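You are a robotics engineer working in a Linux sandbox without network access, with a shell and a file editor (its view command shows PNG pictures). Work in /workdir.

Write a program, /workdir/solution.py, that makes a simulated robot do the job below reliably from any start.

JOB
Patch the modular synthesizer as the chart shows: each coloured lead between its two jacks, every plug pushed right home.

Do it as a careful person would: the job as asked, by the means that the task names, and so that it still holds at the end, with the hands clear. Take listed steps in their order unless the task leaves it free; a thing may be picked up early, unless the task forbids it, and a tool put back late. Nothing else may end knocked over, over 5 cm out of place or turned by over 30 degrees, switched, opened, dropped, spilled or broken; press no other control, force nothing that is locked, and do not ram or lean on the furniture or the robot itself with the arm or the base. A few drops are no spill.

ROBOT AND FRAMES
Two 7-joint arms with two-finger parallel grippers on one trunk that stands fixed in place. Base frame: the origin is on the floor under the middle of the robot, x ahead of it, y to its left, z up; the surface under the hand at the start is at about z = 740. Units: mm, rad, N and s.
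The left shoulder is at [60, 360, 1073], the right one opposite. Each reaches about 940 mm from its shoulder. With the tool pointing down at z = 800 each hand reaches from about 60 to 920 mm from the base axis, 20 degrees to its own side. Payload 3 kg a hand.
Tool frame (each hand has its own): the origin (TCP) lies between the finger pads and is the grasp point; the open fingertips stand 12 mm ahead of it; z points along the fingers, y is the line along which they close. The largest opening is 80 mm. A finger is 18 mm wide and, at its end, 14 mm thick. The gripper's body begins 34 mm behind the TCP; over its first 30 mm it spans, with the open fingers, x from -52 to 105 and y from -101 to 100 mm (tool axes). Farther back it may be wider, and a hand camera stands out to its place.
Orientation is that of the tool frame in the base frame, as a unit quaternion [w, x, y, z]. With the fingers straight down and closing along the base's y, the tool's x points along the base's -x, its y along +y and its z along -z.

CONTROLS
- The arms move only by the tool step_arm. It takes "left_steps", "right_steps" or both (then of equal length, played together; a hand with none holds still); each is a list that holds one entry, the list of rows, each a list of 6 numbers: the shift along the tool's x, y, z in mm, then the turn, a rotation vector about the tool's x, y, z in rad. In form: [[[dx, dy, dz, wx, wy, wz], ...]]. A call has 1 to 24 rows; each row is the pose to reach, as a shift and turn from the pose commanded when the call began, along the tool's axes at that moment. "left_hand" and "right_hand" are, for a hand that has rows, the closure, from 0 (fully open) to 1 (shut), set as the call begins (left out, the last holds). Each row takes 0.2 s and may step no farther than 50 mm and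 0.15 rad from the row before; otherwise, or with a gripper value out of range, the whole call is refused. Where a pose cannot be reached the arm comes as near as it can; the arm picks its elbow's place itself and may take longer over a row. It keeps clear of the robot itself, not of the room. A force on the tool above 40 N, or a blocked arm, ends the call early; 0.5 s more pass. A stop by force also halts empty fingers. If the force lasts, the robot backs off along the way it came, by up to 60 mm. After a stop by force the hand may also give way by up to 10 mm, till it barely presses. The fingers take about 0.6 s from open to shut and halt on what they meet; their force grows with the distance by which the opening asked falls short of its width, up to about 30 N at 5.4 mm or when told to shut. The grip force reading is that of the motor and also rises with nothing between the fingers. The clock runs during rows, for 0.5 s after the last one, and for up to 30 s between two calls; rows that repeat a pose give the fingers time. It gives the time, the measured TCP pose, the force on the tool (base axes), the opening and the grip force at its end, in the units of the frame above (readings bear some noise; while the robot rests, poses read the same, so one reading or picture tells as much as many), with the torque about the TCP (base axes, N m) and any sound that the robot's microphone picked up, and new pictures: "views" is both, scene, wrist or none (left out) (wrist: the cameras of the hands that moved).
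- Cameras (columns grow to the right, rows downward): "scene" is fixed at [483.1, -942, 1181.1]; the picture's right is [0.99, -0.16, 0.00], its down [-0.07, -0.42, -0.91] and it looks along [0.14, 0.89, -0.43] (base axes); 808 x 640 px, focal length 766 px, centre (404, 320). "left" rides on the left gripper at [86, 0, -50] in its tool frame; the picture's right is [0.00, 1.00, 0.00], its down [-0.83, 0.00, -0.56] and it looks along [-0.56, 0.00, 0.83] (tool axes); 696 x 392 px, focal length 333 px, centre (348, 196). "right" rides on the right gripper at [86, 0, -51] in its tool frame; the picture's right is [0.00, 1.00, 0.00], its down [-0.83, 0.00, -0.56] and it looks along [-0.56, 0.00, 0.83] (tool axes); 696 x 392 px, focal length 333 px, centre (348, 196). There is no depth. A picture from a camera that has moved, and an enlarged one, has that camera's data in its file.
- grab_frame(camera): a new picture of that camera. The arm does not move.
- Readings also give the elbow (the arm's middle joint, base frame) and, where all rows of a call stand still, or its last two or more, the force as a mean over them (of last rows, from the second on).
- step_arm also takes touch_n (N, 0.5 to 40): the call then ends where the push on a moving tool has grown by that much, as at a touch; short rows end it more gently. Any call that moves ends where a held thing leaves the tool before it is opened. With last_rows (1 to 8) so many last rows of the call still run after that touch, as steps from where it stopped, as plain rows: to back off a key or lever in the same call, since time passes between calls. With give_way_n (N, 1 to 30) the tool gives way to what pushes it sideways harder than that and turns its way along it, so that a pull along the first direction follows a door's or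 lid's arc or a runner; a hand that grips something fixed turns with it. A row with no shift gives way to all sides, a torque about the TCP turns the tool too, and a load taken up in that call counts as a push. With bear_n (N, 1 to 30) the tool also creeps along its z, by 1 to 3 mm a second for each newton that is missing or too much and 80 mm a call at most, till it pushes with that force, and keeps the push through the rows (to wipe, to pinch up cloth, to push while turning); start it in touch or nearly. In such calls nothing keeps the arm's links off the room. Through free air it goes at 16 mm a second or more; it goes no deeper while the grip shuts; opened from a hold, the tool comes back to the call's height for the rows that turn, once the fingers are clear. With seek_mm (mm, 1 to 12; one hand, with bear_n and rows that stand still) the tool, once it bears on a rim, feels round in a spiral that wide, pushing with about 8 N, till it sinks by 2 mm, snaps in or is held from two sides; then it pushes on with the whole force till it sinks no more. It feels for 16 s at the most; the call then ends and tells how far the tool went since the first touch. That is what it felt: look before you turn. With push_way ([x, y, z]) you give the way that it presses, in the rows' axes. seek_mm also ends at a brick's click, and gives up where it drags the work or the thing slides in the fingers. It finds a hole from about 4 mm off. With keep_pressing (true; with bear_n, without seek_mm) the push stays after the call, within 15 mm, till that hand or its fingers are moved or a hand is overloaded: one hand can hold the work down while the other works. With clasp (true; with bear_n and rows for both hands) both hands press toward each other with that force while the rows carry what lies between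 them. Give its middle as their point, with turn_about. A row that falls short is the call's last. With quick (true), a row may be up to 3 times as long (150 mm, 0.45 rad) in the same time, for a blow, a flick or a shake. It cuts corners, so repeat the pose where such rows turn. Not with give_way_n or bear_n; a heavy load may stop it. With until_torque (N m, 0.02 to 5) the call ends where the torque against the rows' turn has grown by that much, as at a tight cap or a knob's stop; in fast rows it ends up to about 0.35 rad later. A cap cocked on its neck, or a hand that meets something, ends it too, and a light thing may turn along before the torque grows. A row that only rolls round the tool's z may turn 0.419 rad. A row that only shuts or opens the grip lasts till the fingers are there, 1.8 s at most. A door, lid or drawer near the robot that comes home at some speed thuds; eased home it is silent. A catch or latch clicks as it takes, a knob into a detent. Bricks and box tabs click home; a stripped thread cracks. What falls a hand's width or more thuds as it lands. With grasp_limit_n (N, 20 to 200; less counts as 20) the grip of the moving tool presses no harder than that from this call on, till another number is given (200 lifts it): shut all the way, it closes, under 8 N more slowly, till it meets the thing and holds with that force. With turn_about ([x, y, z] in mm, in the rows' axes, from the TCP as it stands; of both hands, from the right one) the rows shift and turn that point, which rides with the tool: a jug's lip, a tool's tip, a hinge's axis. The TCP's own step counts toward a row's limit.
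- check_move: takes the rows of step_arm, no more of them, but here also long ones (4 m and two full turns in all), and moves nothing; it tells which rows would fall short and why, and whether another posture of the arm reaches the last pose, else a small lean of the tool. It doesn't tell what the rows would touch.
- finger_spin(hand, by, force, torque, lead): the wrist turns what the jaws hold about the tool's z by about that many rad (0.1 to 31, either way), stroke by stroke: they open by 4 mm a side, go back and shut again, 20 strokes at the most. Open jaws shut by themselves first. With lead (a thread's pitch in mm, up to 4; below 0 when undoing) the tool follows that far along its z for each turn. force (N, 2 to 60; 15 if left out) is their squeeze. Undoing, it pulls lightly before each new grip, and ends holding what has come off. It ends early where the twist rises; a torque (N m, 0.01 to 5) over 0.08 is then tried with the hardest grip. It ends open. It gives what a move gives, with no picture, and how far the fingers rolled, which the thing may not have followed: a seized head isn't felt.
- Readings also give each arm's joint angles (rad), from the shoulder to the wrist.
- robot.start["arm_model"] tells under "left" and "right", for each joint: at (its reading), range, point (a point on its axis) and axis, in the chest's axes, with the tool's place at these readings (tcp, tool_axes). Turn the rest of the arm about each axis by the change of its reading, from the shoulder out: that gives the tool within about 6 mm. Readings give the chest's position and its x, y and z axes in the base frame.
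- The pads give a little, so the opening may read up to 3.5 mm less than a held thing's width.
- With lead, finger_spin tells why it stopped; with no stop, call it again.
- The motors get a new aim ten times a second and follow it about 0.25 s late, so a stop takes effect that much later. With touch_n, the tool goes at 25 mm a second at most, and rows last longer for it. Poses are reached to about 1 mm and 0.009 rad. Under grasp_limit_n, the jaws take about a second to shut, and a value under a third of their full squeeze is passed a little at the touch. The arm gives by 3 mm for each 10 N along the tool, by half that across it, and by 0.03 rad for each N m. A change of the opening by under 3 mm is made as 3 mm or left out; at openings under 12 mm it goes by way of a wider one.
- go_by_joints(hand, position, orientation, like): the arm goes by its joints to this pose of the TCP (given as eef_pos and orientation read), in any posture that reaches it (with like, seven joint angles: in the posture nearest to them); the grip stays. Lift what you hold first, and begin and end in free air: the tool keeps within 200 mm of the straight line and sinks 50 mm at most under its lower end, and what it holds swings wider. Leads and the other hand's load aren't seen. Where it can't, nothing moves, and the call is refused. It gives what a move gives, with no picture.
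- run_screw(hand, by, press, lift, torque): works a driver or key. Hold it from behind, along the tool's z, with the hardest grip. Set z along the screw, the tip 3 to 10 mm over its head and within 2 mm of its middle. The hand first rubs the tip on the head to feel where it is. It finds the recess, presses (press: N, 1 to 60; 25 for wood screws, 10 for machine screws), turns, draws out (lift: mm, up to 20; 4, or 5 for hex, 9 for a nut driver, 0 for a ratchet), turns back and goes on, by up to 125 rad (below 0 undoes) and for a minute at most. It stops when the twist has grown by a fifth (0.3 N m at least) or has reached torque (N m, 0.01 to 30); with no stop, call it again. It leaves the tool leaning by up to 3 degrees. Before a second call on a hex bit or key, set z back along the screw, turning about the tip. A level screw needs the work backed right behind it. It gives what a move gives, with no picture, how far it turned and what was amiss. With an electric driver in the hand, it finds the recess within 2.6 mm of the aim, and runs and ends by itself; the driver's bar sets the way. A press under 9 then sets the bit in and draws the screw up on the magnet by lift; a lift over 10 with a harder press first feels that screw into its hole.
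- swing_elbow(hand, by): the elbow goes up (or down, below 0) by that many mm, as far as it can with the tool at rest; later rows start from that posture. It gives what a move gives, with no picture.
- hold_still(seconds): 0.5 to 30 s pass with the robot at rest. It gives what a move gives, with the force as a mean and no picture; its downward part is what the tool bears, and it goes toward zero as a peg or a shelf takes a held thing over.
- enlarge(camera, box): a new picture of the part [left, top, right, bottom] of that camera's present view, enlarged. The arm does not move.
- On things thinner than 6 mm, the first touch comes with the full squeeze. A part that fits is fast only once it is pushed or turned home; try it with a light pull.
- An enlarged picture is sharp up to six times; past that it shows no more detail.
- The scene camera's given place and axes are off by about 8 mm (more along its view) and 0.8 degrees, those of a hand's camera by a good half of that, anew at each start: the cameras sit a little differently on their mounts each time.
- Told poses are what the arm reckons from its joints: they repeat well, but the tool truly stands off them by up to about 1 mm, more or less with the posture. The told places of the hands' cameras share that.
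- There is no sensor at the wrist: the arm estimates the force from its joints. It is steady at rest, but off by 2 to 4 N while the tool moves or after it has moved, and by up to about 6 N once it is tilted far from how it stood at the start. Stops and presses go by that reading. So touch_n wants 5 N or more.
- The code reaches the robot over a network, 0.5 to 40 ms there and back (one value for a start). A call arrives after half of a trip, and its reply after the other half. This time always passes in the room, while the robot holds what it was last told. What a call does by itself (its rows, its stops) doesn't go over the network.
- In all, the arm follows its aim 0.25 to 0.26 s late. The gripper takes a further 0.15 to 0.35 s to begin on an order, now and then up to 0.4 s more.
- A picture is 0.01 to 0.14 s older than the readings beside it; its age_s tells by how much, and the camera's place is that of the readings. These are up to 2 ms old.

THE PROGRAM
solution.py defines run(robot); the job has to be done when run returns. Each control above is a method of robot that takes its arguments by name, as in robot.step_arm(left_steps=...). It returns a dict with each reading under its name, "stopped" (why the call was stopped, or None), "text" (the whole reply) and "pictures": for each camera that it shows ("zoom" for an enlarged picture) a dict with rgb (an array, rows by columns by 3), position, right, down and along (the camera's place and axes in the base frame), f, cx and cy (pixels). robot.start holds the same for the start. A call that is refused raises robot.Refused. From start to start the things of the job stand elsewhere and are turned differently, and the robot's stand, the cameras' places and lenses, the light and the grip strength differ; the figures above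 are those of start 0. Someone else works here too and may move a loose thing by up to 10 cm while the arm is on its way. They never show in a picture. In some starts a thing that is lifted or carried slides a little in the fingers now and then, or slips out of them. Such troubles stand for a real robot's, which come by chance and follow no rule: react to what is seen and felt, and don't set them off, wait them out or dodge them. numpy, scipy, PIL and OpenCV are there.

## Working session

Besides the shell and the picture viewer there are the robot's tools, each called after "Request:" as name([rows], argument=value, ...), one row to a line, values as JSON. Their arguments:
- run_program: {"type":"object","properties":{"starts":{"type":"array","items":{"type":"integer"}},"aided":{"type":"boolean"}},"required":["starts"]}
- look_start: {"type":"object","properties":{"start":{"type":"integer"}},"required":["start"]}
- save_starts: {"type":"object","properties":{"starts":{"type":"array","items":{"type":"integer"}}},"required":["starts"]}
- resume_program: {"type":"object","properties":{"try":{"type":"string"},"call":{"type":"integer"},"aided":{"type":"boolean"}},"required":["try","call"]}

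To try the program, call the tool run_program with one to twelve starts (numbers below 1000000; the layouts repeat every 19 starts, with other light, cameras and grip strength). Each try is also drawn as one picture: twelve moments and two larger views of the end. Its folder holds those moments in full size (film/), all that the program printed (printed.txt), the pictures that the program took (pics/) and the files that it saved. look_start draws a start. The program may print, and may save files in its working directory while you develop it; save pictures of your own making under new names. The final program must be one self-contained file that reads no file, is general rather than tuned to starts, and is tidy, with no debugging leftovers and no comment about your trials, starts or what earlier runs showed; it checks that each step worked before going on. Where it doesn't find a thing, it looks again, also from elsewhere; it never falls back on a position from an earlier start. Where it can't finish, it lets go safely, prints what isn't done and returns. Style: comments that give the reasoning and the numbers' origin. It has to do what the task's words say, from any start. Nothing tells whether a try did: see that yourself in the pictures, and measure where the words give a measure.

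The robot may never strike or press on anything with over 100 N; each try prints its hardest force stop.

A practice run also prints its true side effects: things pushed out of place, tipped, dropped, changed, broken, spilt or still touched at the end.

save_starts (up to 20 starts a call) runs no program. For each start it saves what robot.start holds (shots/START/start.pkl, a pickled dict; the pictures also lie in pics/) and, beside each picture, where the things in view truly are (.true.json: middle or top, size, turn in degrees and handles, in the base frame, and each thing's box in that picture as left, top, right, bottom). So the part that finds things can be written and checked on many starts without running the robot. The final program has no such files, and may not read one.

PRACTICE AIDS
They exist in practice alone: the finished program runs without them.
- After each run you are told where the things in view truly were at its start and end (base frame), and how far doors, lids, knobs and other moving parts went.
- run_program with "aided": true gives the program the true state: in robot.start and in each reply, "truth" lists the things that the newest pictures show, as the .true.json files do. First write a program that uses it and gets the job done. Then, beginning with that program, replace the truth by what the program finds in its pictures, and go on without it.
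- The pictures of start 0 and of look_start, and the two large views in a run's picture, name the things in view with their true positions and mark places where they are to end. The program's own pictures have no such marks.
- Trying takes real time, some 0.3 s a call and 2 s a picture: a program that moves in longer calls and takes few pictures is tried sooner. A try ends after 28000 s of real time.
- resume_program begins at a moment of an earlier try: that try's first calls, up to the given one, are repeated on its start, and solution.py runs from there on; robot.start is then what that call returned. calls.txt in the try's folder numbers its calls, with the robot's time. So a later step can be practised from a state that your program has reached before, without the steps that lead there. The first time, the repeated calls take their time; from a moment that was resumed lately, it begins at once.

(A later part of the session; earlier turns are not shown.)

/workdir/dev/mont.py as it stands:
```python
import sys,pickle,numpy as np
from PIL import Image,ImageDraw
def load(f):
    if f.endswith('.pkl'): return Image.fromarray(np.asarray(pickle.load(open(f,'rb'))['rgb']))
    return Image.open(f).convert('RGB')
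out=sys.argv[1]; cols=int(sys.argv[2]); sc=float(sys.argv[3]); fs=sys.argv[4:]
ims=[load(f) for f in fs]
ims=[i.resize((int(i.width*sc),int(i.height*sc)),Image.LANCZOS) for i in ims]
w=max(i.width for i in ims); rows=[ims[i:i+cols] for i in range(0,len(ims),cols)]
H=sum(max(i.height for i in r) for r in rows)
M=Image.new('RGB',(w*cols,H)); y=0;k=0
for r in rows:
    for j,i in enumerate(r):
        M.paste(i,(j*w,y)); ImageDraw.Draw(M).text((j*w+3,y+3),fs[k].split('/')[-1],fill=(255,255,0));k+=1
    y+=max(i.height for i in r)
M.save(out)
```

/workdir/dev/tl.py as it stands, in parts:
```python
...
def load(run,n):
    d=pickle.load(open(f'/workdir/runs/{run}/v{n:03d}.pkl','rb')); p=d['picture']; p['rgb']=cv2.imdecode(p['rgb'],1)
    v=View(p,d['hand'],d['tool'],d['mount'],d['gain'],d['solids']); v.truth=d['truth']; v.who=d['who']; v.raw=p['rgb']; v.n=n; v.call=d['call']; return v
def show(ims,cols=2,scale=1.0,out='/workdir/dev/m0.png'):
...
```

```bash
            point = self.panel.origin + self.panel.axes @ [-115, JACK_XY[anchor, 1], 140] + 40 * outward
            point[1] = SIDE[giver] * min(SIDE[giver] * point[1], 100)
            arms.go(giver, arms.pose(giver)[0] + [15, 0, 50], speed=150)
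        sine, cosine = np.sin(np.radians(OFFER_TILT)), np.cos(np.radians(OFFER_TILT))
        way, normal = outward * sine - UP * cosine, outward * cosine + UP * sine
        offer = np.stack([way, np.cross(way, normal), -normal], 1)
        take = np.stack([normal, np.cross(way, normal), way], 1) @ turn("y", TAKE_LEAN)
        expected = Plug([GIVER_COVER - 9, 0, FINGERTIP - BODY_RADIUS], [1, 0, 0])
        arms.go(giver, point - offer @ expected.front, offer, speed=150)
        expected = expected.carried_by(arms.pose(giver))

        # Two views with one orientation: what is left of the mount's error then nearly cancels.
        views = []
        for side in (-100, 100):
            arms.go(inserter, expected.front + take @ [0, side * take[0, 1], -125], take, opening=32)
            views.append(arms.look(inserter, expected.middle, 90))

        def doubts(plug):
            return [*(plug.front - expected.front) / 8, *(plug.way - expected.way) / 0.2]

        guesses = [Plug(expected.front + slid * way, way) for slid in (0, 5, -5)]
        plug = max((fit_plug(views, colour, guess, doubts, 5.0) for guess in guesses),
                   key=lambda plug: plug.match)
        cover = plug.seen_from(arms.pose(giver)).front[0] + 9
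        if plug.match < 0.5 or cover > 13 or plug.way @ way < np.cos(np.radians(16)):
            raise Trouble(f"the {colour} plug does not sit right in the {giver} hand")

        # The pads then touch the body from 5 mm ahead of the TCP, 7 mm to either side.
        back = max(cover, GIVER_COVER) + FINGER_GAP + 7
        place = plug.front - back * plug.way - 5 * take[:, 2]
        arms.go(inserter, place - 45 * way + 15 * normal)  # from above: the cord droops below
        arms.go(inserter, place - 8 * way + 3 * normal, speed=60)
        arms.go(inserter, place, speed=20, touch_n=8)
        held = plug.seen_from(arms.pose(inserter))
        width = arms.grip(inserter, 0)
        if not 8.5 < width < 12.0 or held.front[2] > 31:
            arms.grip(inserter, 32)
            arms.go(inserter, place - 100 * way)
            raise Trouble(f"the {inserter} hand did not get the {colour} plug")
        self.holder = inserter
        arms.grip(giver, 30)
        arms.go(giver, arms.pose(giver)[0] + 50 * normal + 25 * way, speed=100)
        self.park(giver)
        return Plug(held.front * [1, 0, 1], held.way * [1, 0, 1])

    # ------------------------------------------------------------------------ plugging in

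    def trail(self, hand, colour, jack, held):
        """Bring the first plug over its jack so that the second lies down where a giver gets it."""
        arms, target = self.arms, self.panel.jacks[jack]
        other, = set(self.chart[colour]) - {jack}
        best = (np.inf, None)
        for angle in self.panel.yaw + np.arange(-50, 51, 10):
            way = level(180 + angle)
            # The cord goes 50 mm up from the plug and 130 down, which leaves this much to lie flat.
            plug = Plug(at_height(target + 215 * way, self.panel.table + BODY_RADIUS), way)
            line = plug.front - np.arange(-40, 61, 10)[:, None] * way
            cost = (min(self.best_way(colour, [plug], [other], jack)[0], 9)
                    + abs(angle) / 40 - self.scene.room(colour, line) / 10)
            best = min(best, (cost, plug), key=lambda landing: landing[0])
        landing = best[1]
        wanted = -SIDE[hand] * 180 + wrap(heading(landing.way) - 180)
        axes = self.insertion_axes(hand, jack, wanted, held.way)
        if axes is None:
            raise Trouble(f"the {hand} hand can't reach the {colour} jack")
        arms.go(hand, at_height(landing.front - 15 * landing.way, self.panel.table + HANG), axes, speed=150)
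        arms.go(hand, at_height(landing.front - 15 * landing.way, self.panel.table + HANG - 50), speed=100)
        return axes

    def see_held(self, view, colour, held):
        """The plug's pose in the hand. The jaws centre it; it can only slide or swing between them."""
        def doubts(plug):
            seen = plug.seen_from(view.tool)
            shift = seen.middle - held.middle
            slid = shift @ held.way
            return [slid / 4, *(shift - slid * held.way) / 0.7, *(seen.way - held.way) / 0.05]

        guesses = [Plug(held.front + slid * held.way, held.way) for slid in (0, 4, -4)]
        plug = max((fit_plug([view], colour, guess.carried_by(view.tool), doubts) for guess in guesses),
                   key=lambda plug: plug.match)
        return plug.seen_from(view.tool)

    def see_jack(self, view, jack):
        """The jack's place by its own ring, else by the rings round it, else by the panel's fit."""
        jacks = self.panel.jacks
        indices, pixels = sight_jacks(view, self.panel)
        if not indices:
            return jacks[jack]
        offsets = view.on_plane(pixels, self.panel.z) - jacks[indices]
        return jacks[jack] + (offsets[indices.index(jack)] if jack in indices else np.median(offsets, 0))

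    def insert(self, hand, colour, jack, held, axes):
        arms, target = self.arms, self.panel.jacks[jack]
        arms.go(hand, target + 70 * UP - axes @ held.tip, axes, speed=110)  # over the other plugs
        for attempt in range(4):
            arms.go(hand, target + 16 * UP - axes @ held.tip, axes, speed=80)
            view = arms.look(hand, target + 15 * UP, 130)
            seen = self.see_held(view, colour, held)
            if seen.match < 0.3 and arms.opening(hand) < 8:
                raise Trouble(f"the {colour} plug is no longer in the hand")
            held = seen if seen.match > 0.4 else held
            target = self.see_jack(view, jack)
            place, now = arms.pose(hand)
            arms.go(hand, target + 3 * UP - now @ held.tip, speed=40)
            arms.heard.clear()
            arms.call("step_arm", **{hand + "_steps": [[[0.0] * 6] * 4]}, bear_n=SEAT_FORCE,
                      seek_mm=4 + attempt, push_way=(-UP @ now).tolist())
            snapped = any("snap" in sound for sound in arms.heard)
            view = arms.look(hand, target + 10 * UP, 80)
            seen = self.see_held(view, colour, held)
            held = seen if seen.match > 0.4 else held
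            plug = held.carried_by(view.tool)
            proud = plug.front[2] - self.panel.z
            log("    insert", colour, jack, "snap", snapped, "proud", round(proud, 2), "off", plug.front - target, "match", round(seen.match, 2))
            if proud < PIN - 6 and np.linalg.norm((plug.tip - target)[:2]) < 5:
                break
        else:
            arms.go(hand, arms.pose(hand)[0] + 70 * UP, speed=80)
            raise Trouble(f"the {colour} plug did not go into its jack")
        arms.grip(hand, 19)
        self.holder = None
        self.seated.add(jack)
        if not (snapped and proud < 2):
            self.press_home(hand, jack, axes, proud)
        arms.go(hand, arms.pose(hand)[0] + 170 * UP, speed=130)

    def press_home(self, hand, jack, axes, proud):
        """Push on a standing plug's shoulder with the fingers shut round its sleeve: that can't slide."""
        arms = self.arms
        axes = upright(heading(-axes[:, 0]))
        shoulder = self.panel.jacks[jack] + (max(proud, 0) + BODY + FINGERTIP) * UP
        arms.go(hand, shoulder + 2.5 * UP, axes, speed=60, opening=19)
        arms.grip(hand, 0)
        arms.call("step_arm", **{hand + "_steps": [[[0.0] * 6] * 12]}, bear_n=30)
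        arms.grip(hand, 19)

    def unplug(self, colour, jack):
        """Pull a lead's one plug out again and lift the lead. Returns the hand and the plug in it."""
        arms, target = self.arms, self.panel.jacks[jack]
        hand = max(HANDS, key=lambda hand: arms.spare_reach(hand, target + 25 * UP, upright(180, TAKE_LEAN)))
        axes = self.insertion_axes(hand, jack, -SIDE[hand] * 180)
        place = target + (GIVER_COVER + FINGER_GAP + 7) * UP - 5 * axes[:, 2]
        self.park(OTHER[hand])
        arms.go(hand, place + 170 * UP, axes, opening=22)
        arms.go(hand, place + 40 * UP, speed=100)
        arms.go(hand, place, speed=25, touch_n=10)
        held = Plug(target, -UP).seen_from(arms.pose(hand))
        if not 8.5 < arms.grip(hand, 0) < 12.5:
            arms.grip(hand, 22)
            self.seated.discard(jack) if self.standing(colour, jack) is None else None
            raise Trouble(f"the {colour} plug could not be gripped in its jack")
        self.holder = hand
        self.seated.discard(jack)
        arms.go(hand, place + 30 * UP, speed=30)
        self.lift(hand)
        return hand, held

    # ------------------------------------------------------------------------ the whole

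    def advance(self, colours):
        """One round: plug one plug in, or lay one lead where that will be possible."""
        begun = [colour for colour in colours if self.anchor(colour) is not None]
        colours = begun[:1] or colours
        self.survey(colours)
        colour, grasp, jack = self.choose(colours)
        self.colour, anchor = colour, self.anchor(colour)
        self.tries[colour] += 1
        log("ROUND", colour, "anchor", anchor, "jack", jack, grasp and (grasp.hand, grasp.point, round(heading(grasp.way)), grasp.skew, grasp.on_plug), "pinned", self.scene.pinned(colour))
        if grasp is None and anchor is None:
            raise Trouble(f"the {colour} lead lies nowhere that a hand can take it")
        if grasp is None:
            jack = anchor
            hand, held = self.unplug(colour, jack)
            anchor = None
        else:
            self.pick(colour, grasp)
            if jack is None:
                self.lay_out(grasp.hand, colour)
                return
            hand, held = OTHER[grasp.hand], self.hand_over(grasp.hand, colour)
        if anchor is None:
            axes = self.trail(hand, colour, jack, held)
        else:
            axes = self.insertion_axes(hand, jack, self.cord_heading(hand, jack, anchor), held.way)
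            if axes is None:
                raise Trouble(f"the {hand} hand can't reach the {colour} jack")
        self.insert(hand, colour, jack, held, axes)

    def recover(self):
        """Put down what is held and get both hands up and out of the way."""
        arms = self.arms
        for hand in sorted(HANDS, key=lambda hand: hand == self.holder):
            place, axes = arms.pose(hand)
            if hand == self.holder and arms.opening(hand) > 0.7:
                anchor = self.anchor(self.colour)
                if anchor is None:
                    self.lift(hand)
                    self.lay_out(hand, self.colour)
                else:
                    arms.go(hand, at_height(place, max(place[2], self.panel.z + 110)), speed=80)
                    self.put_down(hand, None, self.panel.jacks[anchor] - 200 * self.panel.axes[:, 0])
            else:
                arms.grip(hand, max(arms.opening(hand), 20))
                arms.go(hand, place - 40 * axes[:, 2], speed=80)
                arms.go(hand, at_height(arms.pose(hand)[0], max(place[2], 1000)))
            self.park(hand)
        self.holder = None

    def left_to_do(self):
        return [colour for colour in self.chart if self.open_jacks(colour)]

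    def run(self):
        self.find_panel()
        log("PANEL", self.panel.origin, self.panel.yaw, {h: (m[:3], np.degrees(m[3:])) for h, m in self.arms.mount.items()})
        self.find_chart()
        for _ in range(ROUNDS):
            colours = [colour for colour in self.left_to_do() if self.tries[colour] < TRIES_PER_LEAD]
            if not colours:
                break
            try:
                self.advance(colours)
            except Trouble as trouble:
                log("TROUBLE", trouble)
                self.recover()
        self.park(*HANDS)


def run(robot):
    Job(robot).run()
E
python3 - <<'E'
def sub(f,a,b):
    s=open(f).read(); assert s.count(a)==1,(f,a,s.count(a)); open(f,'w').write(s.replace(a,b))
f='/workdir/src/g_scene.py'
s=open(f).read()
s=s[:s.index('class Grasp:')]+'''def cord_near(points, point):
    """The middle and the way of the stretch of cord within 12 mm of point, or None."""
    near = points[np.linalg.norm(points - point, axis=1) < 12]
    if len(near) < 12:
        return None
    _, spread, ways = np.linalg.svd(near - near.mean(0), full_matrices=False)
    return (near.mean(0), ways[0]) if spread[0] > 1.8 * spread[1] else None


class Grasp:
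    """Fingers straight down round a point of a lead; way is where the camera's side then points.

    A skew turns the hand away from that. It needs a wider opening, and the closing jaws then turn
    the lead into line. On a plug, back tells how far behind its front face the point is.
    """

    def __init__(self, hand, point, way, skew, back=None):
        self.hand, self.skew, self.back, self.on_plug = hand, skew, back, back is not None
        self.point, self.way = np.array(point, float), unit(at_height(way, 0))
        self.axes = upright(heading(-self.way) + skew)
        self.opening = 20 + 22 * np.tan(np.radians(abs(skew)))
        self.top = point[2] - (BODY_RADIUS if self.on_plug else CORD_RADIUS)
        self.place = at_height(point, self.top + FINGERTIP)

    def moved_to(self, plug):
        """The same grasp on a plug as newly seen."""
        point = at_height(plug.front - self.back * plug.way, self.point[2])
        return Grasp(self.hand, point, plug.way * np.sign(plug.way @ self.way), self.skew, self.back)

    def footprint(self):
        half = self.opening / 2 + 14
        return self.place + grid((-9, 10), (-half, half + 1), 0, 3).reshape(-1, 3) @ self.axes.T
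'''
open(f,'w').write(s)
f='/workdir/src/h_job.py'
sub(f,'return Grasp(hand, plug.front + (9 - GIVER_COVER) * plug.way, plug.way, skew, True)','back = GIVER_COVER - 9\n        return Grasp(hand, plug.front - back * plug.way, plug.way, skew, back)')
sub(f,'Grasp(hand, plug.middle, sign * plug.way, skew, True)','Grasp(hand, plug.middle, sign * plug.way, skew, BODY / 2)')
sub(f,'sign * stretch[1], skew, False)','sign * stretch[1], skew)')
sub(f,'grasp.way, grasp.skew, False)','grasp.way, grasp.skew)')
sub('/workdir/src/a_head.py','CASE_X, CASE_Y, CASE_HEIGHT = (-24.0, 112.0), 218.0, 52.0\n','CASE_X, CASE_Y, CASE_HEIGHT, KNOBS_X = (-24.0, 112.0), 218.0, 52.0, 95.0\n')
E
cat > dev/dbg.py <<'E'


# ============================================================================ development only
import pickle, time, traceback
np.set_printoptions(precision=1, suppress=True, linewidth=250, legacy="1.25")
_count = itertools.count()
_view, _call, _run = Arms.view, Arms.call, run
_log = open("log.txt", "w")
def log(*a): print(*a, file=_log, flush=True)
def _dbg_view(self, hand, picture):
    v = _view(self, hand, picture)
    v.n = next(_count)
    p = dict(picture); p["rgb"] = cv2.imencode(".jpg", np.asarray(p["rgb"]), [cv2.IMWRITE_JPEG_QUALITY, 98, cv2.IMWRITE_JPEG_SAMPLING_FACTOR, cv2.IMWRITE_JPEG_SAMPLING_FACTOR_444])[1]
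    who = [f.name for f in traceback.extract_stack()[:-1] if f.name not in ("look", "enlarge", "<listcomp>", "look_from")][-1]
    job = globals().get("_job")
    pickle.dump(dict(picture=p, hand=hand, tool=v.tool, mount=self.mount[hand], gain=self.gain[hand], solids=v.solids,
                     panel=job and job.panel and (job.panel.origin, job.panel.yaw), colour=job and job.colour,
                     truth=self.state.get("truth"), who=who, call=getattr(self, "calls", 0)), open(f"v{v.n:03d}.pkl", "wb"))
    log(f"    v{v.n:03d} {hand} {who} f={v.f:.0f}")
    return v
def _dbg_call(self, control, **kw):
    self.calls = getattr(self, "calls", 0) + 1
    r = _call(self, control, **kw)
    if control not in ("grab_frame", "enlarge"):
        who = [f.name for f in traceback.extract_stack()[:-1] if f.name not in ("go", "move", "step", "grip")][-1]
        opts = {k: (round(v, 2) if isinstance(v, float) else v) for k, v in kw.items() if not k.endswith("_steps") and k not in ("push_way", "like", "position", "orientation")}
        heard = [l for l in r["text"].split("\n") if l.startswith("heard") or "since the first touch" in l]
        for h in HANDS:
            if h + "_steps" in kw or kw.get("hand") == h:
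                log(f"    c{self.calls} t={r['time_s']} {who} {h[0].upper()} p={np.array(r[h+'_eef_pos'])} F={np.array(r[h+'_wrist_force'])} op={r[h+'_opening']}"
                    f" q={np.array(r[h+'_joint angles'])} {opts or ''} {heard or ''} {(r['stopped'] or '')[:130]}")
    return r
Arms.view, Arms.call = _dbg_view, _dbg_call
def snap(tag=""):
    p = _job.arms.call("grab_frame", camera="scene")["pictures"]["scene"]
    cv2.imwrite(f"s{_job.arms.calls:04d}_{tag}.jpg", np.asarray(p["rgb"])[..., ::-1])
def _after(name):
    f = getattr(Job, name)
    def g(self, *a, **k):
        r = f(self, *a, **k); snap(name); return r
    g.__name__ = name; setattr(Job, name, g)
_advance = Job.advance
class _Stop(BaseException): pass
def _dbg_advance(self, colours):
    self.rounds = getattr(self, "rounds", 0) + 1
    if self.rounds > MAX_ROUNDS: raise _Stop()
    pickle.dump(dict(panel=(self.panel.origin, self.panel.yaw), chart=self.chart, seated=self.seated, tries=self.tries, mount=self.arms.mount, gain=self.arms.gain),
                open(f"state{self.arms.calls:04d}.pkl", "wb"))
    log(f"== round {self.rounds} after call {self.arms.calls}, real {time.time() - _t0:.0f} s, cpu {time.process_time():.0f} s, seated {sorted(self.seated)}")
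    return _advance(self, colours)
Job.advance = _dbg_advance
_init = Job.__init__
def _dbg_init(self, robot):
    global _job
    _init(self, robot); _job = self
Job.__init__ = _dbg_init
MAX_ROUNDS = 99
def run(robot):
    global _t0
    _t0 = time.time()
    try:
        _run(robot)
    except _Stop:
        pass
    except BaseException:
        log(traceback.format_exc()); print("CRASH", traceback.format_exc()[-300:])
    log("END seated", sorted(_job.seated), f"real {time.time() - _t0:.0f} s")
    print("seated", len(_job.seated))
E
cat > dev/x2.py <<'E'
MAX_ROUNDS = 2
for _n in ("pick", "hand_over", "trail", "insert"): _after(_n)
E
dev/build.sh dbg x2; python3 -m pyflakes solution.py 2>/dev/null | head
```

```text
1366 solution.py
```

Request:
run_program(starts=[2,3])

```text
start 2: the program ran to its end; ended at 61 s after 45 calls; force stops 0; side effects: wj purple lead b is still touched; picture: runs/011_start2/film.png
truly, at the start (base frame, mm): blue patch lead middle [572.0, 361.0, 743.0]; blue plug middle [506.0, 436.0, 746.0], turned 52.0 degrees; blue plug middle [482.0, 406.0, 746.0], turned 52.0 degrees; yellow patch lead middle [686.0, 349.0, 743.0]; yellow plug middle [595.0, 390.0, 746.0], turned 77.0 degrees; yellow plug middle [586.0, 352.0, 746.0], turned 77.0 degrees; purple patch lead middle [643.0, 119.0, 743.0]; purple plug middle [563.0, 180.0, 746.0], turned 63.0 degrees; purple plug middle [546.0, 146.0, 746.0], turned 63.0 degrees; green patch lead middle [591.0, -169.0, 743.0]; green plug middle [491.0, -170.0, 746.0], turned 101.0 degrees; green plug middle [498.0, -207.0, 746.0], turned 101.0 degrees; orange patch lead middle [595.0, -280.0, 743.0]; orange plug middle [500.0, -311.0, 746.0], turned 119.0 degrees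; orange plug middle [518.0, -344.0, 746.0], turned 119.0 degrees; red patch lead middle [752.0, -446.0, 743.0]
truly, at the end (base frame, mm): blue patch lead middle [572.0, 361.0, 743.0]; blue plug middle [506.0, 436.0, 746.0], turned 52.0 degrees; blue plug middle [482.0, 406.0, 746.0], turned 52.0 degrees; yellow patch lead middle [686.0, 349.0, 743.0]; yellow plug middle [595.0, 390.0, 746.0], turned 77.0 degrees; yellow plug middle [586.0, 352.0, 746.0], turned 77.0 degrees; purple patch lead middle [490.0, 212.0, 899.0]; purple plug middle [551.0, 255.0, 761.0], turned -92.0 degrees; purple plug middle [405.0, 263.0, 1009.0], turned 63.0 degrees; green patch lead middle [591.0, -169.0, 743.0]; green plug middle [491.0, -170.0, 746.0], turned 101.0 degrees; green plug middle [498.0, -207.0, 746.0], turned 101.0 degrees; orange patch lead middle [595.0, -280.0, 743.0]; orange plug middle [500.0, -311.0, 746.0], turned 119.0 degrees; orange plug middle [518.0, -344.0, 746.0], turned 119.0 degrees; red patch lead middle [752.0, -446.0, 743.0]
CRASH  return self.move({hand: (np.array(place, float), axes)}, **options)
           ~~~~~~~~~^^^^^^^^^^^^^^^^^^^^^^^^^^^^^^^^^^^^^^^^^^^^^^^^^^^
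  File "solution.py", line 641, in move
    raise Trouble(f"the {hand} hand fell short of its goal")
<run_path>.Trouble: the right hand fell short of its goal

seated 0

start 3: the program ran to its end; ended at 149 s after 95 calls; force stops 0; side effects: wj blue lead b is still touched; picture: runs/011_start3/film.png
truly, at the start (base frame, mm): blue patch lead middle [676.0, 404.0, 743.0]; blue plug middle [576.0, 418.0, 746.0], turned 92.0 degrees; blue plug middle [578.0, 380.0, 746.0], turned 92.0 degrees; yellow patch lead middle [540.0, 261.0, 743.0]; yellow plug middle [459.0, 270.0, 746.0], turned 66.0 degrees; yellow plug middle [443.0, 235.0, 746.0], turned 66.0 degrees; purple patch lead middle [628.0, 229.0, 743.0]; purple plug middle [536.0, 241.0, 746.0], turned 81.0 degrees; purple plug middle [530.0, 203.0, 746.0], turned 81.0 degrees; green patch lead middle [579.0, -247.0, 743.0]; green plug middle [477.0, -238.0, 746.0], turned 109.0 degrees; green plug middle [489.0, -274.0, 746.0], turned 109.0 degrees; orange patch lead middle [732.0, -347.0, 743.0]; orange plug middle [634.0, -325.0, 746.0], turned 89.0 degrees; orange plug middle [633.0, -363.0, 746.0], turned 89.0 degrees; red patch lead middle [606.0, -427.0, 743.0]
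truly, at the end (base frame, mm): blue patch lead middle [529.0, -215.0, 883.0]; blue plug middle [615.0, -198.0, 803.0], turned -106.0 degrees; blue plug middle [498.0, -169.0, 940.0], turned 90.0 degrees; yellow patch lead middle [540.0, 261.0, 743.0]; yellow plug middle [459.0, 270.0, 746.0], turned 66.0 degrees; yellow plug middle [443.0, 235.0, 746.0], turned 66.0 degrees; purple patch lead middle [628.0, 229.0, 743.0]; purple plug middle [536.0, 241.0, 746.0], turned 81.0 degrees; purple plug middle [530.0, 203.0, 746.0], turned 81.0 degrees; green patch lead middle [579.0, -247.0, 743.0]; green plug middle [477.0, -238.0, 746.0], turned 108.0 degrees; green plug middle [489.0, -274.0, 746.0], turned 109.0 degrees; orange patch lead middle [732.0, -347.0, 743.0]; orange plug middle [634.0, -325.0, 746.0], turned 89.0 degrees; orange plug middle [633.0, -363.0, 746.0], turned 89.0 degrees; red patch lead middle [606.0, -427.0, 743.0]
truly, parts that move: filter peak knob turns from 0 (shut) to 270 (open) degrees: 135 at the start, 135 to 135 on the way, 135 at the end; amplifier gain knob turns from 0 (shut) to 270 (open) degrees: 135 at the start, 135 to 135 on the way, 135 at the end
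CRASH    if self.step(steps, opening, **options):
       ~~~~~~~~~^^^^^^^^^^^^^^^^^^^^^^^^^^^
  File "solution.py", line 651, in step
    raise Trouble(stopped)
<run_path>.Trouble: stopped in row 4 (left hand): the arm was blocked (forearm on something outside); the commanded pose is now the measured one

seated 1
```

```bash
cd /workdir; cut -c1-260 runs/011_start3/log.txt | grep -v "find_panel\|find_chart\|look_from" | head -110; echo; grep -v "find_panel\|find_chart\|look_from" runs/011_start2/log.txt | cut -c1-260 | head -40; ls runs/011_start3/*.jpg
```

```text
    v000 left __init__ f=333
    v001 right __init__ f=333
PANEL [608.  -11.5 792. ] 1.9911420496070273 {'left': (array([ 0.9, -1.9,  2.2]), array([-0.2,  0.2,  0.4])), 'right': (array([-4.2, -0.2,  5.4]), array([ 0.2, -0.4,  0.2]))}
== round 1 after call 25, real 45 s, cpu 7 s, seated []
    v019 left survey f=333
    v020 right survey f=333
ROUND blue anchor None jack 15 ('left', array([564.1, 415.6, 745.4]), -177, 0, True) pinned False
    c29 t=37.4 park R p=[ 519.9 -420.3 1080.1] F=[ 0.2 -1.   1.2] op=0.0 q=[-0.6 -0.2  0.4  2.2  0.   1.3 -0.2]   
    c30 t=39.3 pick L p=[564.1 416.  943.3] F=[-1.5 -0.4  0. ] op=0.0 q=[-0.6  0.1  0.4  2.4 -0.   0.7 -0. ]   
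    c31 t=40.8 aim L p=[563.9 415.8 831. ] F=[-1.2  0.9  0.1] op=20.1 q=[-0.5  0.4  0.4  2.4 -0.3  0.5  0.1] {'left_hand': 0.75}  
    v021 left aim f=333
    c33 t=42.8 aim L p=[564.8 416.8 787.2] F=[-2.2  0.1 -0.6] op=20.1 q=[-0.5  0.5  0.3  2.3 -0.4  0.4  0.2] {'left_hand': 0.75}  
    v022 left aim f=333
    c35 t=44.6 pick L p=[563.5 416.8 759.2] F=[-1.6 -0.5 -0.4] op=20.1 q=[-0.4  0.5  0.3  2.3 -0.4  0.3  0.2]   
    c36 t=46.6 pick L p=[564.1 417.  752.4] F=[-1.7  0.4  0.1] op=20.1 q=[-0.4  0.6  0.2  2.3 -0.4  0.3  0.2] {'touch_n': 6}  stopped in row 7 (left hand): the force on the tool changed by as much as was asked; the commanded pose now lies on the row's line
    c37 t=47.9 pick L p=[564.1 417.  752.4] F=[-1.6  0.4  0. ] op=10.2 q=[-0.4  0.6  0.2  2.3 -0.4  0.3  0.2] {'left_hand': 1.0}  
    c38 t=51.2 lift L p=[ 563.7  416.8 1085.2] F=[-1.6 -0.8 -0.9] op=10.2 q=[-0.6 -0.1  0.4  2.2  0.1  1.1 -0.1]   
    c39 t=52.7 lift L p=[ 501.9  417.5 1084.4] F=[-1.1  0.5 -0.5] op=10.2 q=[-0.6 -0.4  0.4  2.4  0.2  1.1 -0.2]   
    c41 t=56.7 hand_over L p=[ 476.9    5.1 1088. ] F=[-3.5 -2.4  1.7] op=10.4 q=[ 0.1 -0.2  0.4  2.3  1.2  0.8 -1.8]   
    c42 t=60.6 hand_over R p=[ 377.3  -95.9 1164.9] F=[-0.7 -1.5 -0.1] op=32.0 q=[-0.3 -0.8  0.5  2.6  1.3  1.4  1.3] {'right_hand': 0.6}  
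    v023 right hand_over f=1347
    c44 t=62.5 hand_over R p=[ 577.1  -95.1 1164. ] F=[-1.1 -1.5  0.7] op=32.0 q=[-0.5 -0.1  0.7  2.1  1.   1.2  1.4] {'right_hand': 0.6}  
    v024 right hand_over f=1347
    c46 t=64.5 hand_over R p=[ 476.7  -35.2 1145.9] F=[ 0.8 -1.1  0.9] op=32.0 q=[-0.4 -0.4  0.8  2.3  1.3  1.1  1.3]   
    c47 t=66.3 hand_over R p=[ 476.8  -19.5 1110.6] F=[ 0.1 -1.   1.2] op=32.0 q=[-0.4 -0.3  0.8  2.3  1.3  1.   1.3]   
    c48 t=67.8 hand_over R p=[ 477.8  -16.9 1101.4] F=[-1.2 -0.2  2. ] op=32.0 q=[-0.4 -0.3  0.9  2.3  1.3  1.   1.3] {'touch_n': 8}  
    c49 t=69.1 hand_over R p=[ 477.8  -16.9 1101.5] F=[-1.6 -0.2  2.2] op=10.5 q=[-0.4 -0.3  0.9  2.3  1.3  1.   1.3] {'right_hand': 1.0}  
    c50 t=70.4 hand_over L p=[ 477.2    5.5 1087.9] F=[-3.9 -2.   1. ] op=30.3 q=[ 0.1 -0.2  0.4  2.3  1.2  0.8 -1.8] {'left_hand': 0.62}  
    c51 t=71.9 hand_over L p=[ 477.5   60.2 1101. ] F=[-3.3 -1.7  2.2] op=30.3 q=[ 0.1 -0.3  0.4  2.4  1.2  1.  -1.9]   
    c52 t=75.8 park L p=[ 521.   419.8 1081.2] F=[-2.3  0.4  0.9] op=30.3 q=[-0.5 -0.2  0.3  2.2  0.   1.3 -0.2]   
    c54 t=80.9 trail R p=[ 446.8  -94.  1093.3] F=[-0.2 -0.9  1.4] op=10.5 q=[-0.3 -0.5  0.7  2.4  0.8  1.  -0.7]   
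    c55 t=85.7 trail R p=[ 416.6 -170.5 1085. ] F=[-0.7  0.6  0.9] op=10.5 q=[ 0.  -0.6  0.4  2.6  0.2  1.  -2.6]   
    c56 t=87.2 trail R p=[ 416.6 -170.2 1035.4] F=[-0.6 -1.3  2.8] op=10.5 q=[ 0.  -0.5  0.5  2.6  0.2  0.9 -2.6]   
    c58 t=90.3 insert R p=[ 613.9 -197.6  900.2] F=[-1.8  0.   1.3] op=10.5 q=[-0.1  0.3  0.4  2.2 -0.3  0.6 -2.4]   
    c59 t=92.0 insert R p=[ 613.3 -197.9  846. ] F=[-1.8 -1.7  1.7] op=10.5 q=[-0.1  0.4  0.4  2.2 -0.5  0.5 -2.3]   
    v025 right insert f=630
    c61 t=93.8 insert R p=[ 612.9 -197.6  834.7] F=[-1.5 -1.3  2.2] op=10.5 q=[-0.1  0.5  0.3  2.2 -0.5  0.4 -2.3]   
    c62 t=98.0 insert R p=[ 613.8 -197.2  816.4] F=[-0.5 -0.3  1.5] op=10.5 q=[-0.1  0.5  0.3  2.2 -0.5  0.4 -2.3] {'bear_n': 20.0, 'seek_mm': 4} ['the right tool went since the first touch: [1.1, 0.2, -9.5]', 'heard: snap'] stopped in row 4 (right hand): it s
    v026 right insert f=835
    insert blue 15 snap True proud 0.02 off [ 0.5 -0.1  0. ] match 1.0
    c64 t=99.5 insert R p=[ 613.8 -197.2  816.4] F=[-1.4 -0.3  1.5] op=19.6 q=[-0.1  0.5  0.3  2.2 -0.5  0.4 -2.3] {'right_hand': 0.76}  
    c65 t=101.8 insert R p=[ 613.9 -196.9  985.9] F=[-1.3  0.  -0.1] op=19.6 q=[-0.2  0.2  0.5  2.2 -0.2  0.7 -2.5]   
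== round 2 after call 66, real 209 s, cpu 13 s, seated [15]
    v027 left survey f=333
    v028 right survey f=333
ROUND blue anchor 15 jack 12 ('left', array([ 404.1, -138.7,  745.4]), 154, 0, True) pinned True
    c71 t=112.5 park R p=[ 519.9 -420.2 1080.3] F=[-1.2 -1.   0.6] op=0.0 q=[-0.2 -0.2  0.   2.2 -0.   1.3 -0.1]   
    c72 t=115.8 pick L p=[ 403.  -138.7  942.5] F=[-0.9  0.7 -1.8] op=0.0 q=[ 0.3  0.4  0.7  2.  -0.3  0.9  0.7]   
    c73 t=117.3 aim L p=[ 404.5 -138.8  832.8] F=[-1.7 -0.8  0.5] op=20.1 q=[ 0.4  0.6  0.5  2.  -0.5  0.7  0.8] {'left_hand': 0.75}  
    v029 left aim f=333
    c75 t=118.9 aim L p=[ 405.2 -135.6  786.5] F=[-1.9 -0.2  0.4] op=20.1 q=[ 0.5  0.7  0.5  2.  -0.5  0.6  0.9] {'left_hand': 0.75}  
    v030 left aim f=333
    c77 t=120.5 pick L p=[ 406.5 -135.8  759.1] F=[-1.2  0.3 -1. ] op=20.1 q=[ 0.5  0.8  0.4  1.9 -0.6  0.6  0.9]   
    c78 t=122.3 pick L p=[ 407.1 -135.6  752.3] F=[-1.7  0.2  1.3] op=20.1 q=[ 0.5  0.8  0.4  1.9 -0.6  0.6  0.9] {'touch_n': 6}  stopped in row 7 (left hand): the force on the tool changed by as much as was asked; the commanded pose now lies on the row's line
    c79 t=123.6 pick L p=[ 406.7 -135.3  752.3] F=[-1.9  0.1  0.2] op=10.2 q=[ 0.5  0.8  0.4  1.9 -0.6  0.6  0.9] {'left_hand': 1.0}  
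    c81 t=125.0 hand_over L p=[ 422.  -135.   801.9] F=[-0.9  0.1 -1.6] op=10.2 q=[ 0.5  0.7  0.5  1.9 -0.5  0.6  0.8]   
    c82 t=128.3 hand_over L p=[ 499.2 -157.8  936.8] F=[-3.4 -1.7  1.7] op=10.2 q=[-0.3  1.   1.1  2.1 -0.7  0.1 -0.5]   
    c83 t=132.2 hand_over R p=[ 399.4 -258.7 1013.7] F=[ 0.3 -2.2  0.6] op=32.0 q=[-0.1 -0.5  0.   2.8  1.   1.2  0.9] {'right_hand': 0.6}  
    v031 right hand_over f=1347
    c85 t=134.2 hand_over R p=[ 599.  -258.8 1012.4] F=[-0.8 -1.   0.3] op=32.0 q=[-0.1  0.1  0.   2.2  1.   1.2  1. ] {'right_hand': 0.6}  
    v032 right hand_over f=1347
    c87 t=136.3 hand_over R p=[ 498.7 -198.7  995.6] F=[ 0.4 -1.   1.1] op=32.0 q=[-0.  -0.1  0.1  2.5  1.1  1.   0.9]   
    c88 t=138.0 hand_over R p=[ 499.8 -182.6  958.9] F=[ 0.6 -1.8  0.9] op=32.0 q=[ 0.  -0.   0.1  2.5  1.2  1.   0.8]   
    c89 t=139.5 hand_over R p=[ 498.9 -180.4  949.6] F=[-0.3 -0.7  1.3] op=32.0 q=[0.  0.  0.1 2.5 1.2 0.9 0.8] {'touch_n': 8}  
    c90 t=141.0 hand_over R p=[ 499.  -180.6  950.9] F=[ 0.6 -0.1  1.3] op=10.2 q=[0.  0.  0.1 2.5 1.2 0.9 0.8] {'right_hand': 1.0}  
    c91 t=142.5 hand_over L p=[ 498.8 -157.8  936.4] F=[-4.3 -1.9  2.5] op=30.3 q=[-0.3  1.   1.1  2.1 -0.7  0.1 -0.5] {'left_hand': 0.62}  
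    c92 t=144.0 hand_over L p=[ 499.  -103.5  949. ] F=[-3.  -1.9  1.1] op=30.3 q=[-0.5  1.   1.2  2.2 -0.7  0.1 -0.6]   
    c93 t=146.6 park L p=[501.2  16.5 981. ] F=[-2.6 -1.3  0.9] op=30.3 q=[-0.9  0.8  1.5  2.4 -0.4  0.4 -0.4]   stopped in row 6 (left hand): the arm was blocked (forearm on something outside); the commanded pose is now the measured one
TROUBLE stopped in row 6 (left hand): the arm was blocked (forearm on something outside); the commanded pose is now the measured one
    c94 t=147.5 recover L p=[501.2  16.4 981.1] F=[-2.8 -1.3  1. ] op=30.3 q=[-0.9  0.8  1.5  2.4 -0.4  0.4 -0.4] {'left_hand': 0.62}  
    c95 t=148.6 recover L p=[500.7  24.1 992.2] F=[-2.3 -2.8  1.5] op=30.3 q=[-1.   0.8  1.5  2.4 -0.4  0.4 -0.4]   stopped in row 4 (left hand): the arm was blocked (forearm on something outside); the commanded pose is now the measured one
Traceback (most recent call last):
  File "solution.py", line 1288, in run
    self.advance(colours)
    ~~~~~~~~~~~~^^^^^^^^^
  File "solution.py", line 1346, in _dbg_advance
    return _advance(self, colours)
  File "solution.py", line 1247, in advance
    hand, held = OTHER[grasp.hand], self.hand_over(grasp.hand, colour)
                                    ~~~~~~~~~~~~~~^^^^^^^^^^^^^^^^^^^^
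  File "solution.py", line 1336, in g
    r = f(self, *a, **k); snap(name); return r
  File "solution.py", line 1110, in hand_over
    self.park(giver)
    ~~~~~~~~~^^^^^^^
  File "solution.py", line 964, in park
    self.arms.move({hand: (np.array([520, 420 * SIDE[hand], 1080]), upright(0, 10))
    ~~~~~~~~~~~~~~^^^^^^^^^^^^^^^^^^^^^^^^^^^^^^^^^^^^^^^^^^^^^^^^^^^^^^^^^^^^^^^^^
  File "solution.py", line 637, in move
    if self.step(steps, opening, **options):
       ~~~~~~~~~^^^^^^^^^^^^^^^^^^^^^^^^^^^
  File "solution.py", line 651, in step
    raise Trouble(stopped)
<run_path>.Trouble: stopped in row 6 (left hand): the arm was blocked (forearm on something outside); the commanded pose is now the measured one

During handling of the above exception, another exception occurred:

Traceback (most recent call last):
  File "solution.py", line 1358, in run
    _run(robot)
    ~~~~^^^^^^^
  File "solution.py", line 1296, in run
    Job(robot).run()
    ~~~~~~~~~~~~~~^^
  File "solution.py", line 1291, in run
    self.recover()
    ~~~~~~~~~~~~^^
  File "solution.py", line 1271, in recover

    v000 left __init__ f=333
    v001 right __init__ f=333
PANEL [680.4  -6.  792.5] -1.0221246263465391 {'left': (array([-0.6,  3.6,  3.9]), array([-0.5,  0.2, -0.3])), 'right': (array([ 1.3,  0.8, -3.2]), array([-0.1, -0.1, -0.1]))}
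== round 1 after call 25, real 39 s, cpu 6 s, seated []
    v019 left survey f=333
    v020 right survey f=333
ROUND purple anchor None jack 8 ('right', array([535.4, 152.2, 745.9]), 151, 0, True) pinned True
    c29 t=36.0 park L p=[ 520.3  420.6 1080.5] F=[-0.5 -0.9 -1.1] op=0.0 q=[-0.4 -0.2  0.3  2.2  0.   1.3 -0.1]   
    c30 t=39.1 pick R p=[535.8 151.8 941. ] F=[ 0.   2.  -0.6] op=0.0 q=[ 0.5  0.6  0.4  1.6 -0.3  1.   1.5]   
    c31 t=40.6 aim R p=[535.2 152.1 833.1] F=[ 0.2  1.5 -0.3] op=20.1 q=[ 0.6  0.8  0.3  1.6 -0.3  0.8  1.5] {'right_hand': 0.75}  
    v021 right aim f=333
    c33 t=42.3 aim R p=[536.5 152.  788. ] F=[0.1 0.2 0.2] op=20.1 q=[ 0.5  0.9  0.3  1.5 -0.4  0.8  1.5] {'right_hand': 0.75}  
    v022 right aim f=333
    c35 t=44.0 pick R p=[535.8 151.4 759. ] F=[-1.2  0.7 -1.1] op=20.1 q=[ 0.6  0.9  0.3  1.5 -0.4  0.7  1.5]   
    c36 t=46.2 pick R p=[536.3 151.5 752.3] F=[-1.   0.6 -0.7] op=20.1 q=[ 0.6  0.9  0.3  1.5 -0.4  0.7  1.5] {'touch_n': 6}  stopped in row 8 (right hand): the force on the tool changed by as much as was asked; the commanded pose now lies on the row's lin
    c37 t=47.5 pick R p=[536.3 151.5 752.3] F=[-1.1  0.5 -1. ] op=10.2 q=[ 0.6  0.9  0.3  1.5 -0.4  0.7  1.5] {'right_hand': 1.0}  
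    c38 t=48.8 draw_out R p=[536.7 151.  766.3] F=[ 1.3 -0.7 -2.2] op=10.2 q=[ 0.6  0.9  0.3  1.5 -0.4  0.7  1.5]   
    c39 t=52.7 draw_out R p=[302.8 267.9 766.4] F=[-0.3 -1.  -0.8] op=10.2 q=[ 0.9  0.9  0.3  1.7 -0.4  0.7  1.9]   
    c40 t=55.5 lift R p=[ 395.4  267.5 1015.7] F=[-0.8  0.1 -0.8] op=10.2 q=[ 0.8  0.6  0.4  1.4 -0.2  1.2  1.7]   
TROUBLE the right hand fell short of its goal
    c41 t=56.6 recover L p=[ 519.6  420.4 1080.6] F=[-0.3 -1.1  0.5] op=20.1 q=[-0.4 -0.2  0.3  2.2  0.   1.3 -0.1] {'left_hand': 0.75}  
    c42 t=58.1 recover L p=[ 526.5  420.1 1119.6] F=[-0.6 -0.2 -1.3] op=20.1 q=[-0.4 -0.2  0.3  2.1  0.   1.4 -0.1]   
    c43 t=58.8 recover L p=[ 526.6  420.  1080.6] F=[ 0.5 -0.4  0.7] op=20.1 q=[-0.4 -0.1  0.3  2.2  0.   1.3 -0.1]   
    c44 t=59.8 park L p=[ 520.3  420.5 1079.6] F=[0.1 0.3 1. ] op=20.1 q=[-0.3 -0.2  0.2  2.2  0.   1.3 -0.1]   
    c45 t=60.5 lift R p=[ 395.4  267.5 1015.6] F=[-0.6  0.4 -0.9] op=10.2 q=[ 0.8  0.6  0.4  1.4 -0.2  1.2  1.7]   
Traceback (most recent call last):
  File "solution.py", line 1288, in run
    self.advance(colours)
    ~~~~~~~~~~~~^^^^^^^^^
  File "solution.py", line 1346, in _dbg_advance
    return _advance(self, colours)
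  File "solution.py", line 1243, in advance
    self.pick(colour, grasp)
    ~~~~~~~~~^^^^^^^^^^^^^^^
  File "solution.py", line 1336, in g
    r = f(self, *a, **k); snap(name); return r
  File "solution.py", line 1008, in pick
    self.lift(hand)
    ~~~~~~~~~^^^^^^
  File "solution.py", line 1032, in lift
runs/011_start3/s0040_pick.jpg
runs/011_start3/s0053_hand_over.jpg
runs/011_start3/s0057_trail.jpg
runs/011_start3/s0066_insert.jpg
runs/011_start3/s0080_pick.jpg
```

```bash
cd /workdir; python3 dev/mont.py dev/m0.png 2 0.85 runs/011_start3/s*.jpg runs/011_start3/film/$(ls runs/011_start3/film | tail -1); cd dev; python3 - <<'E'
from tl import *
show([load('011_start3',n) for n in (22,23,24,25,26,27,31,32)],2,out='m1.png')
E
```

```text
(no output)
```

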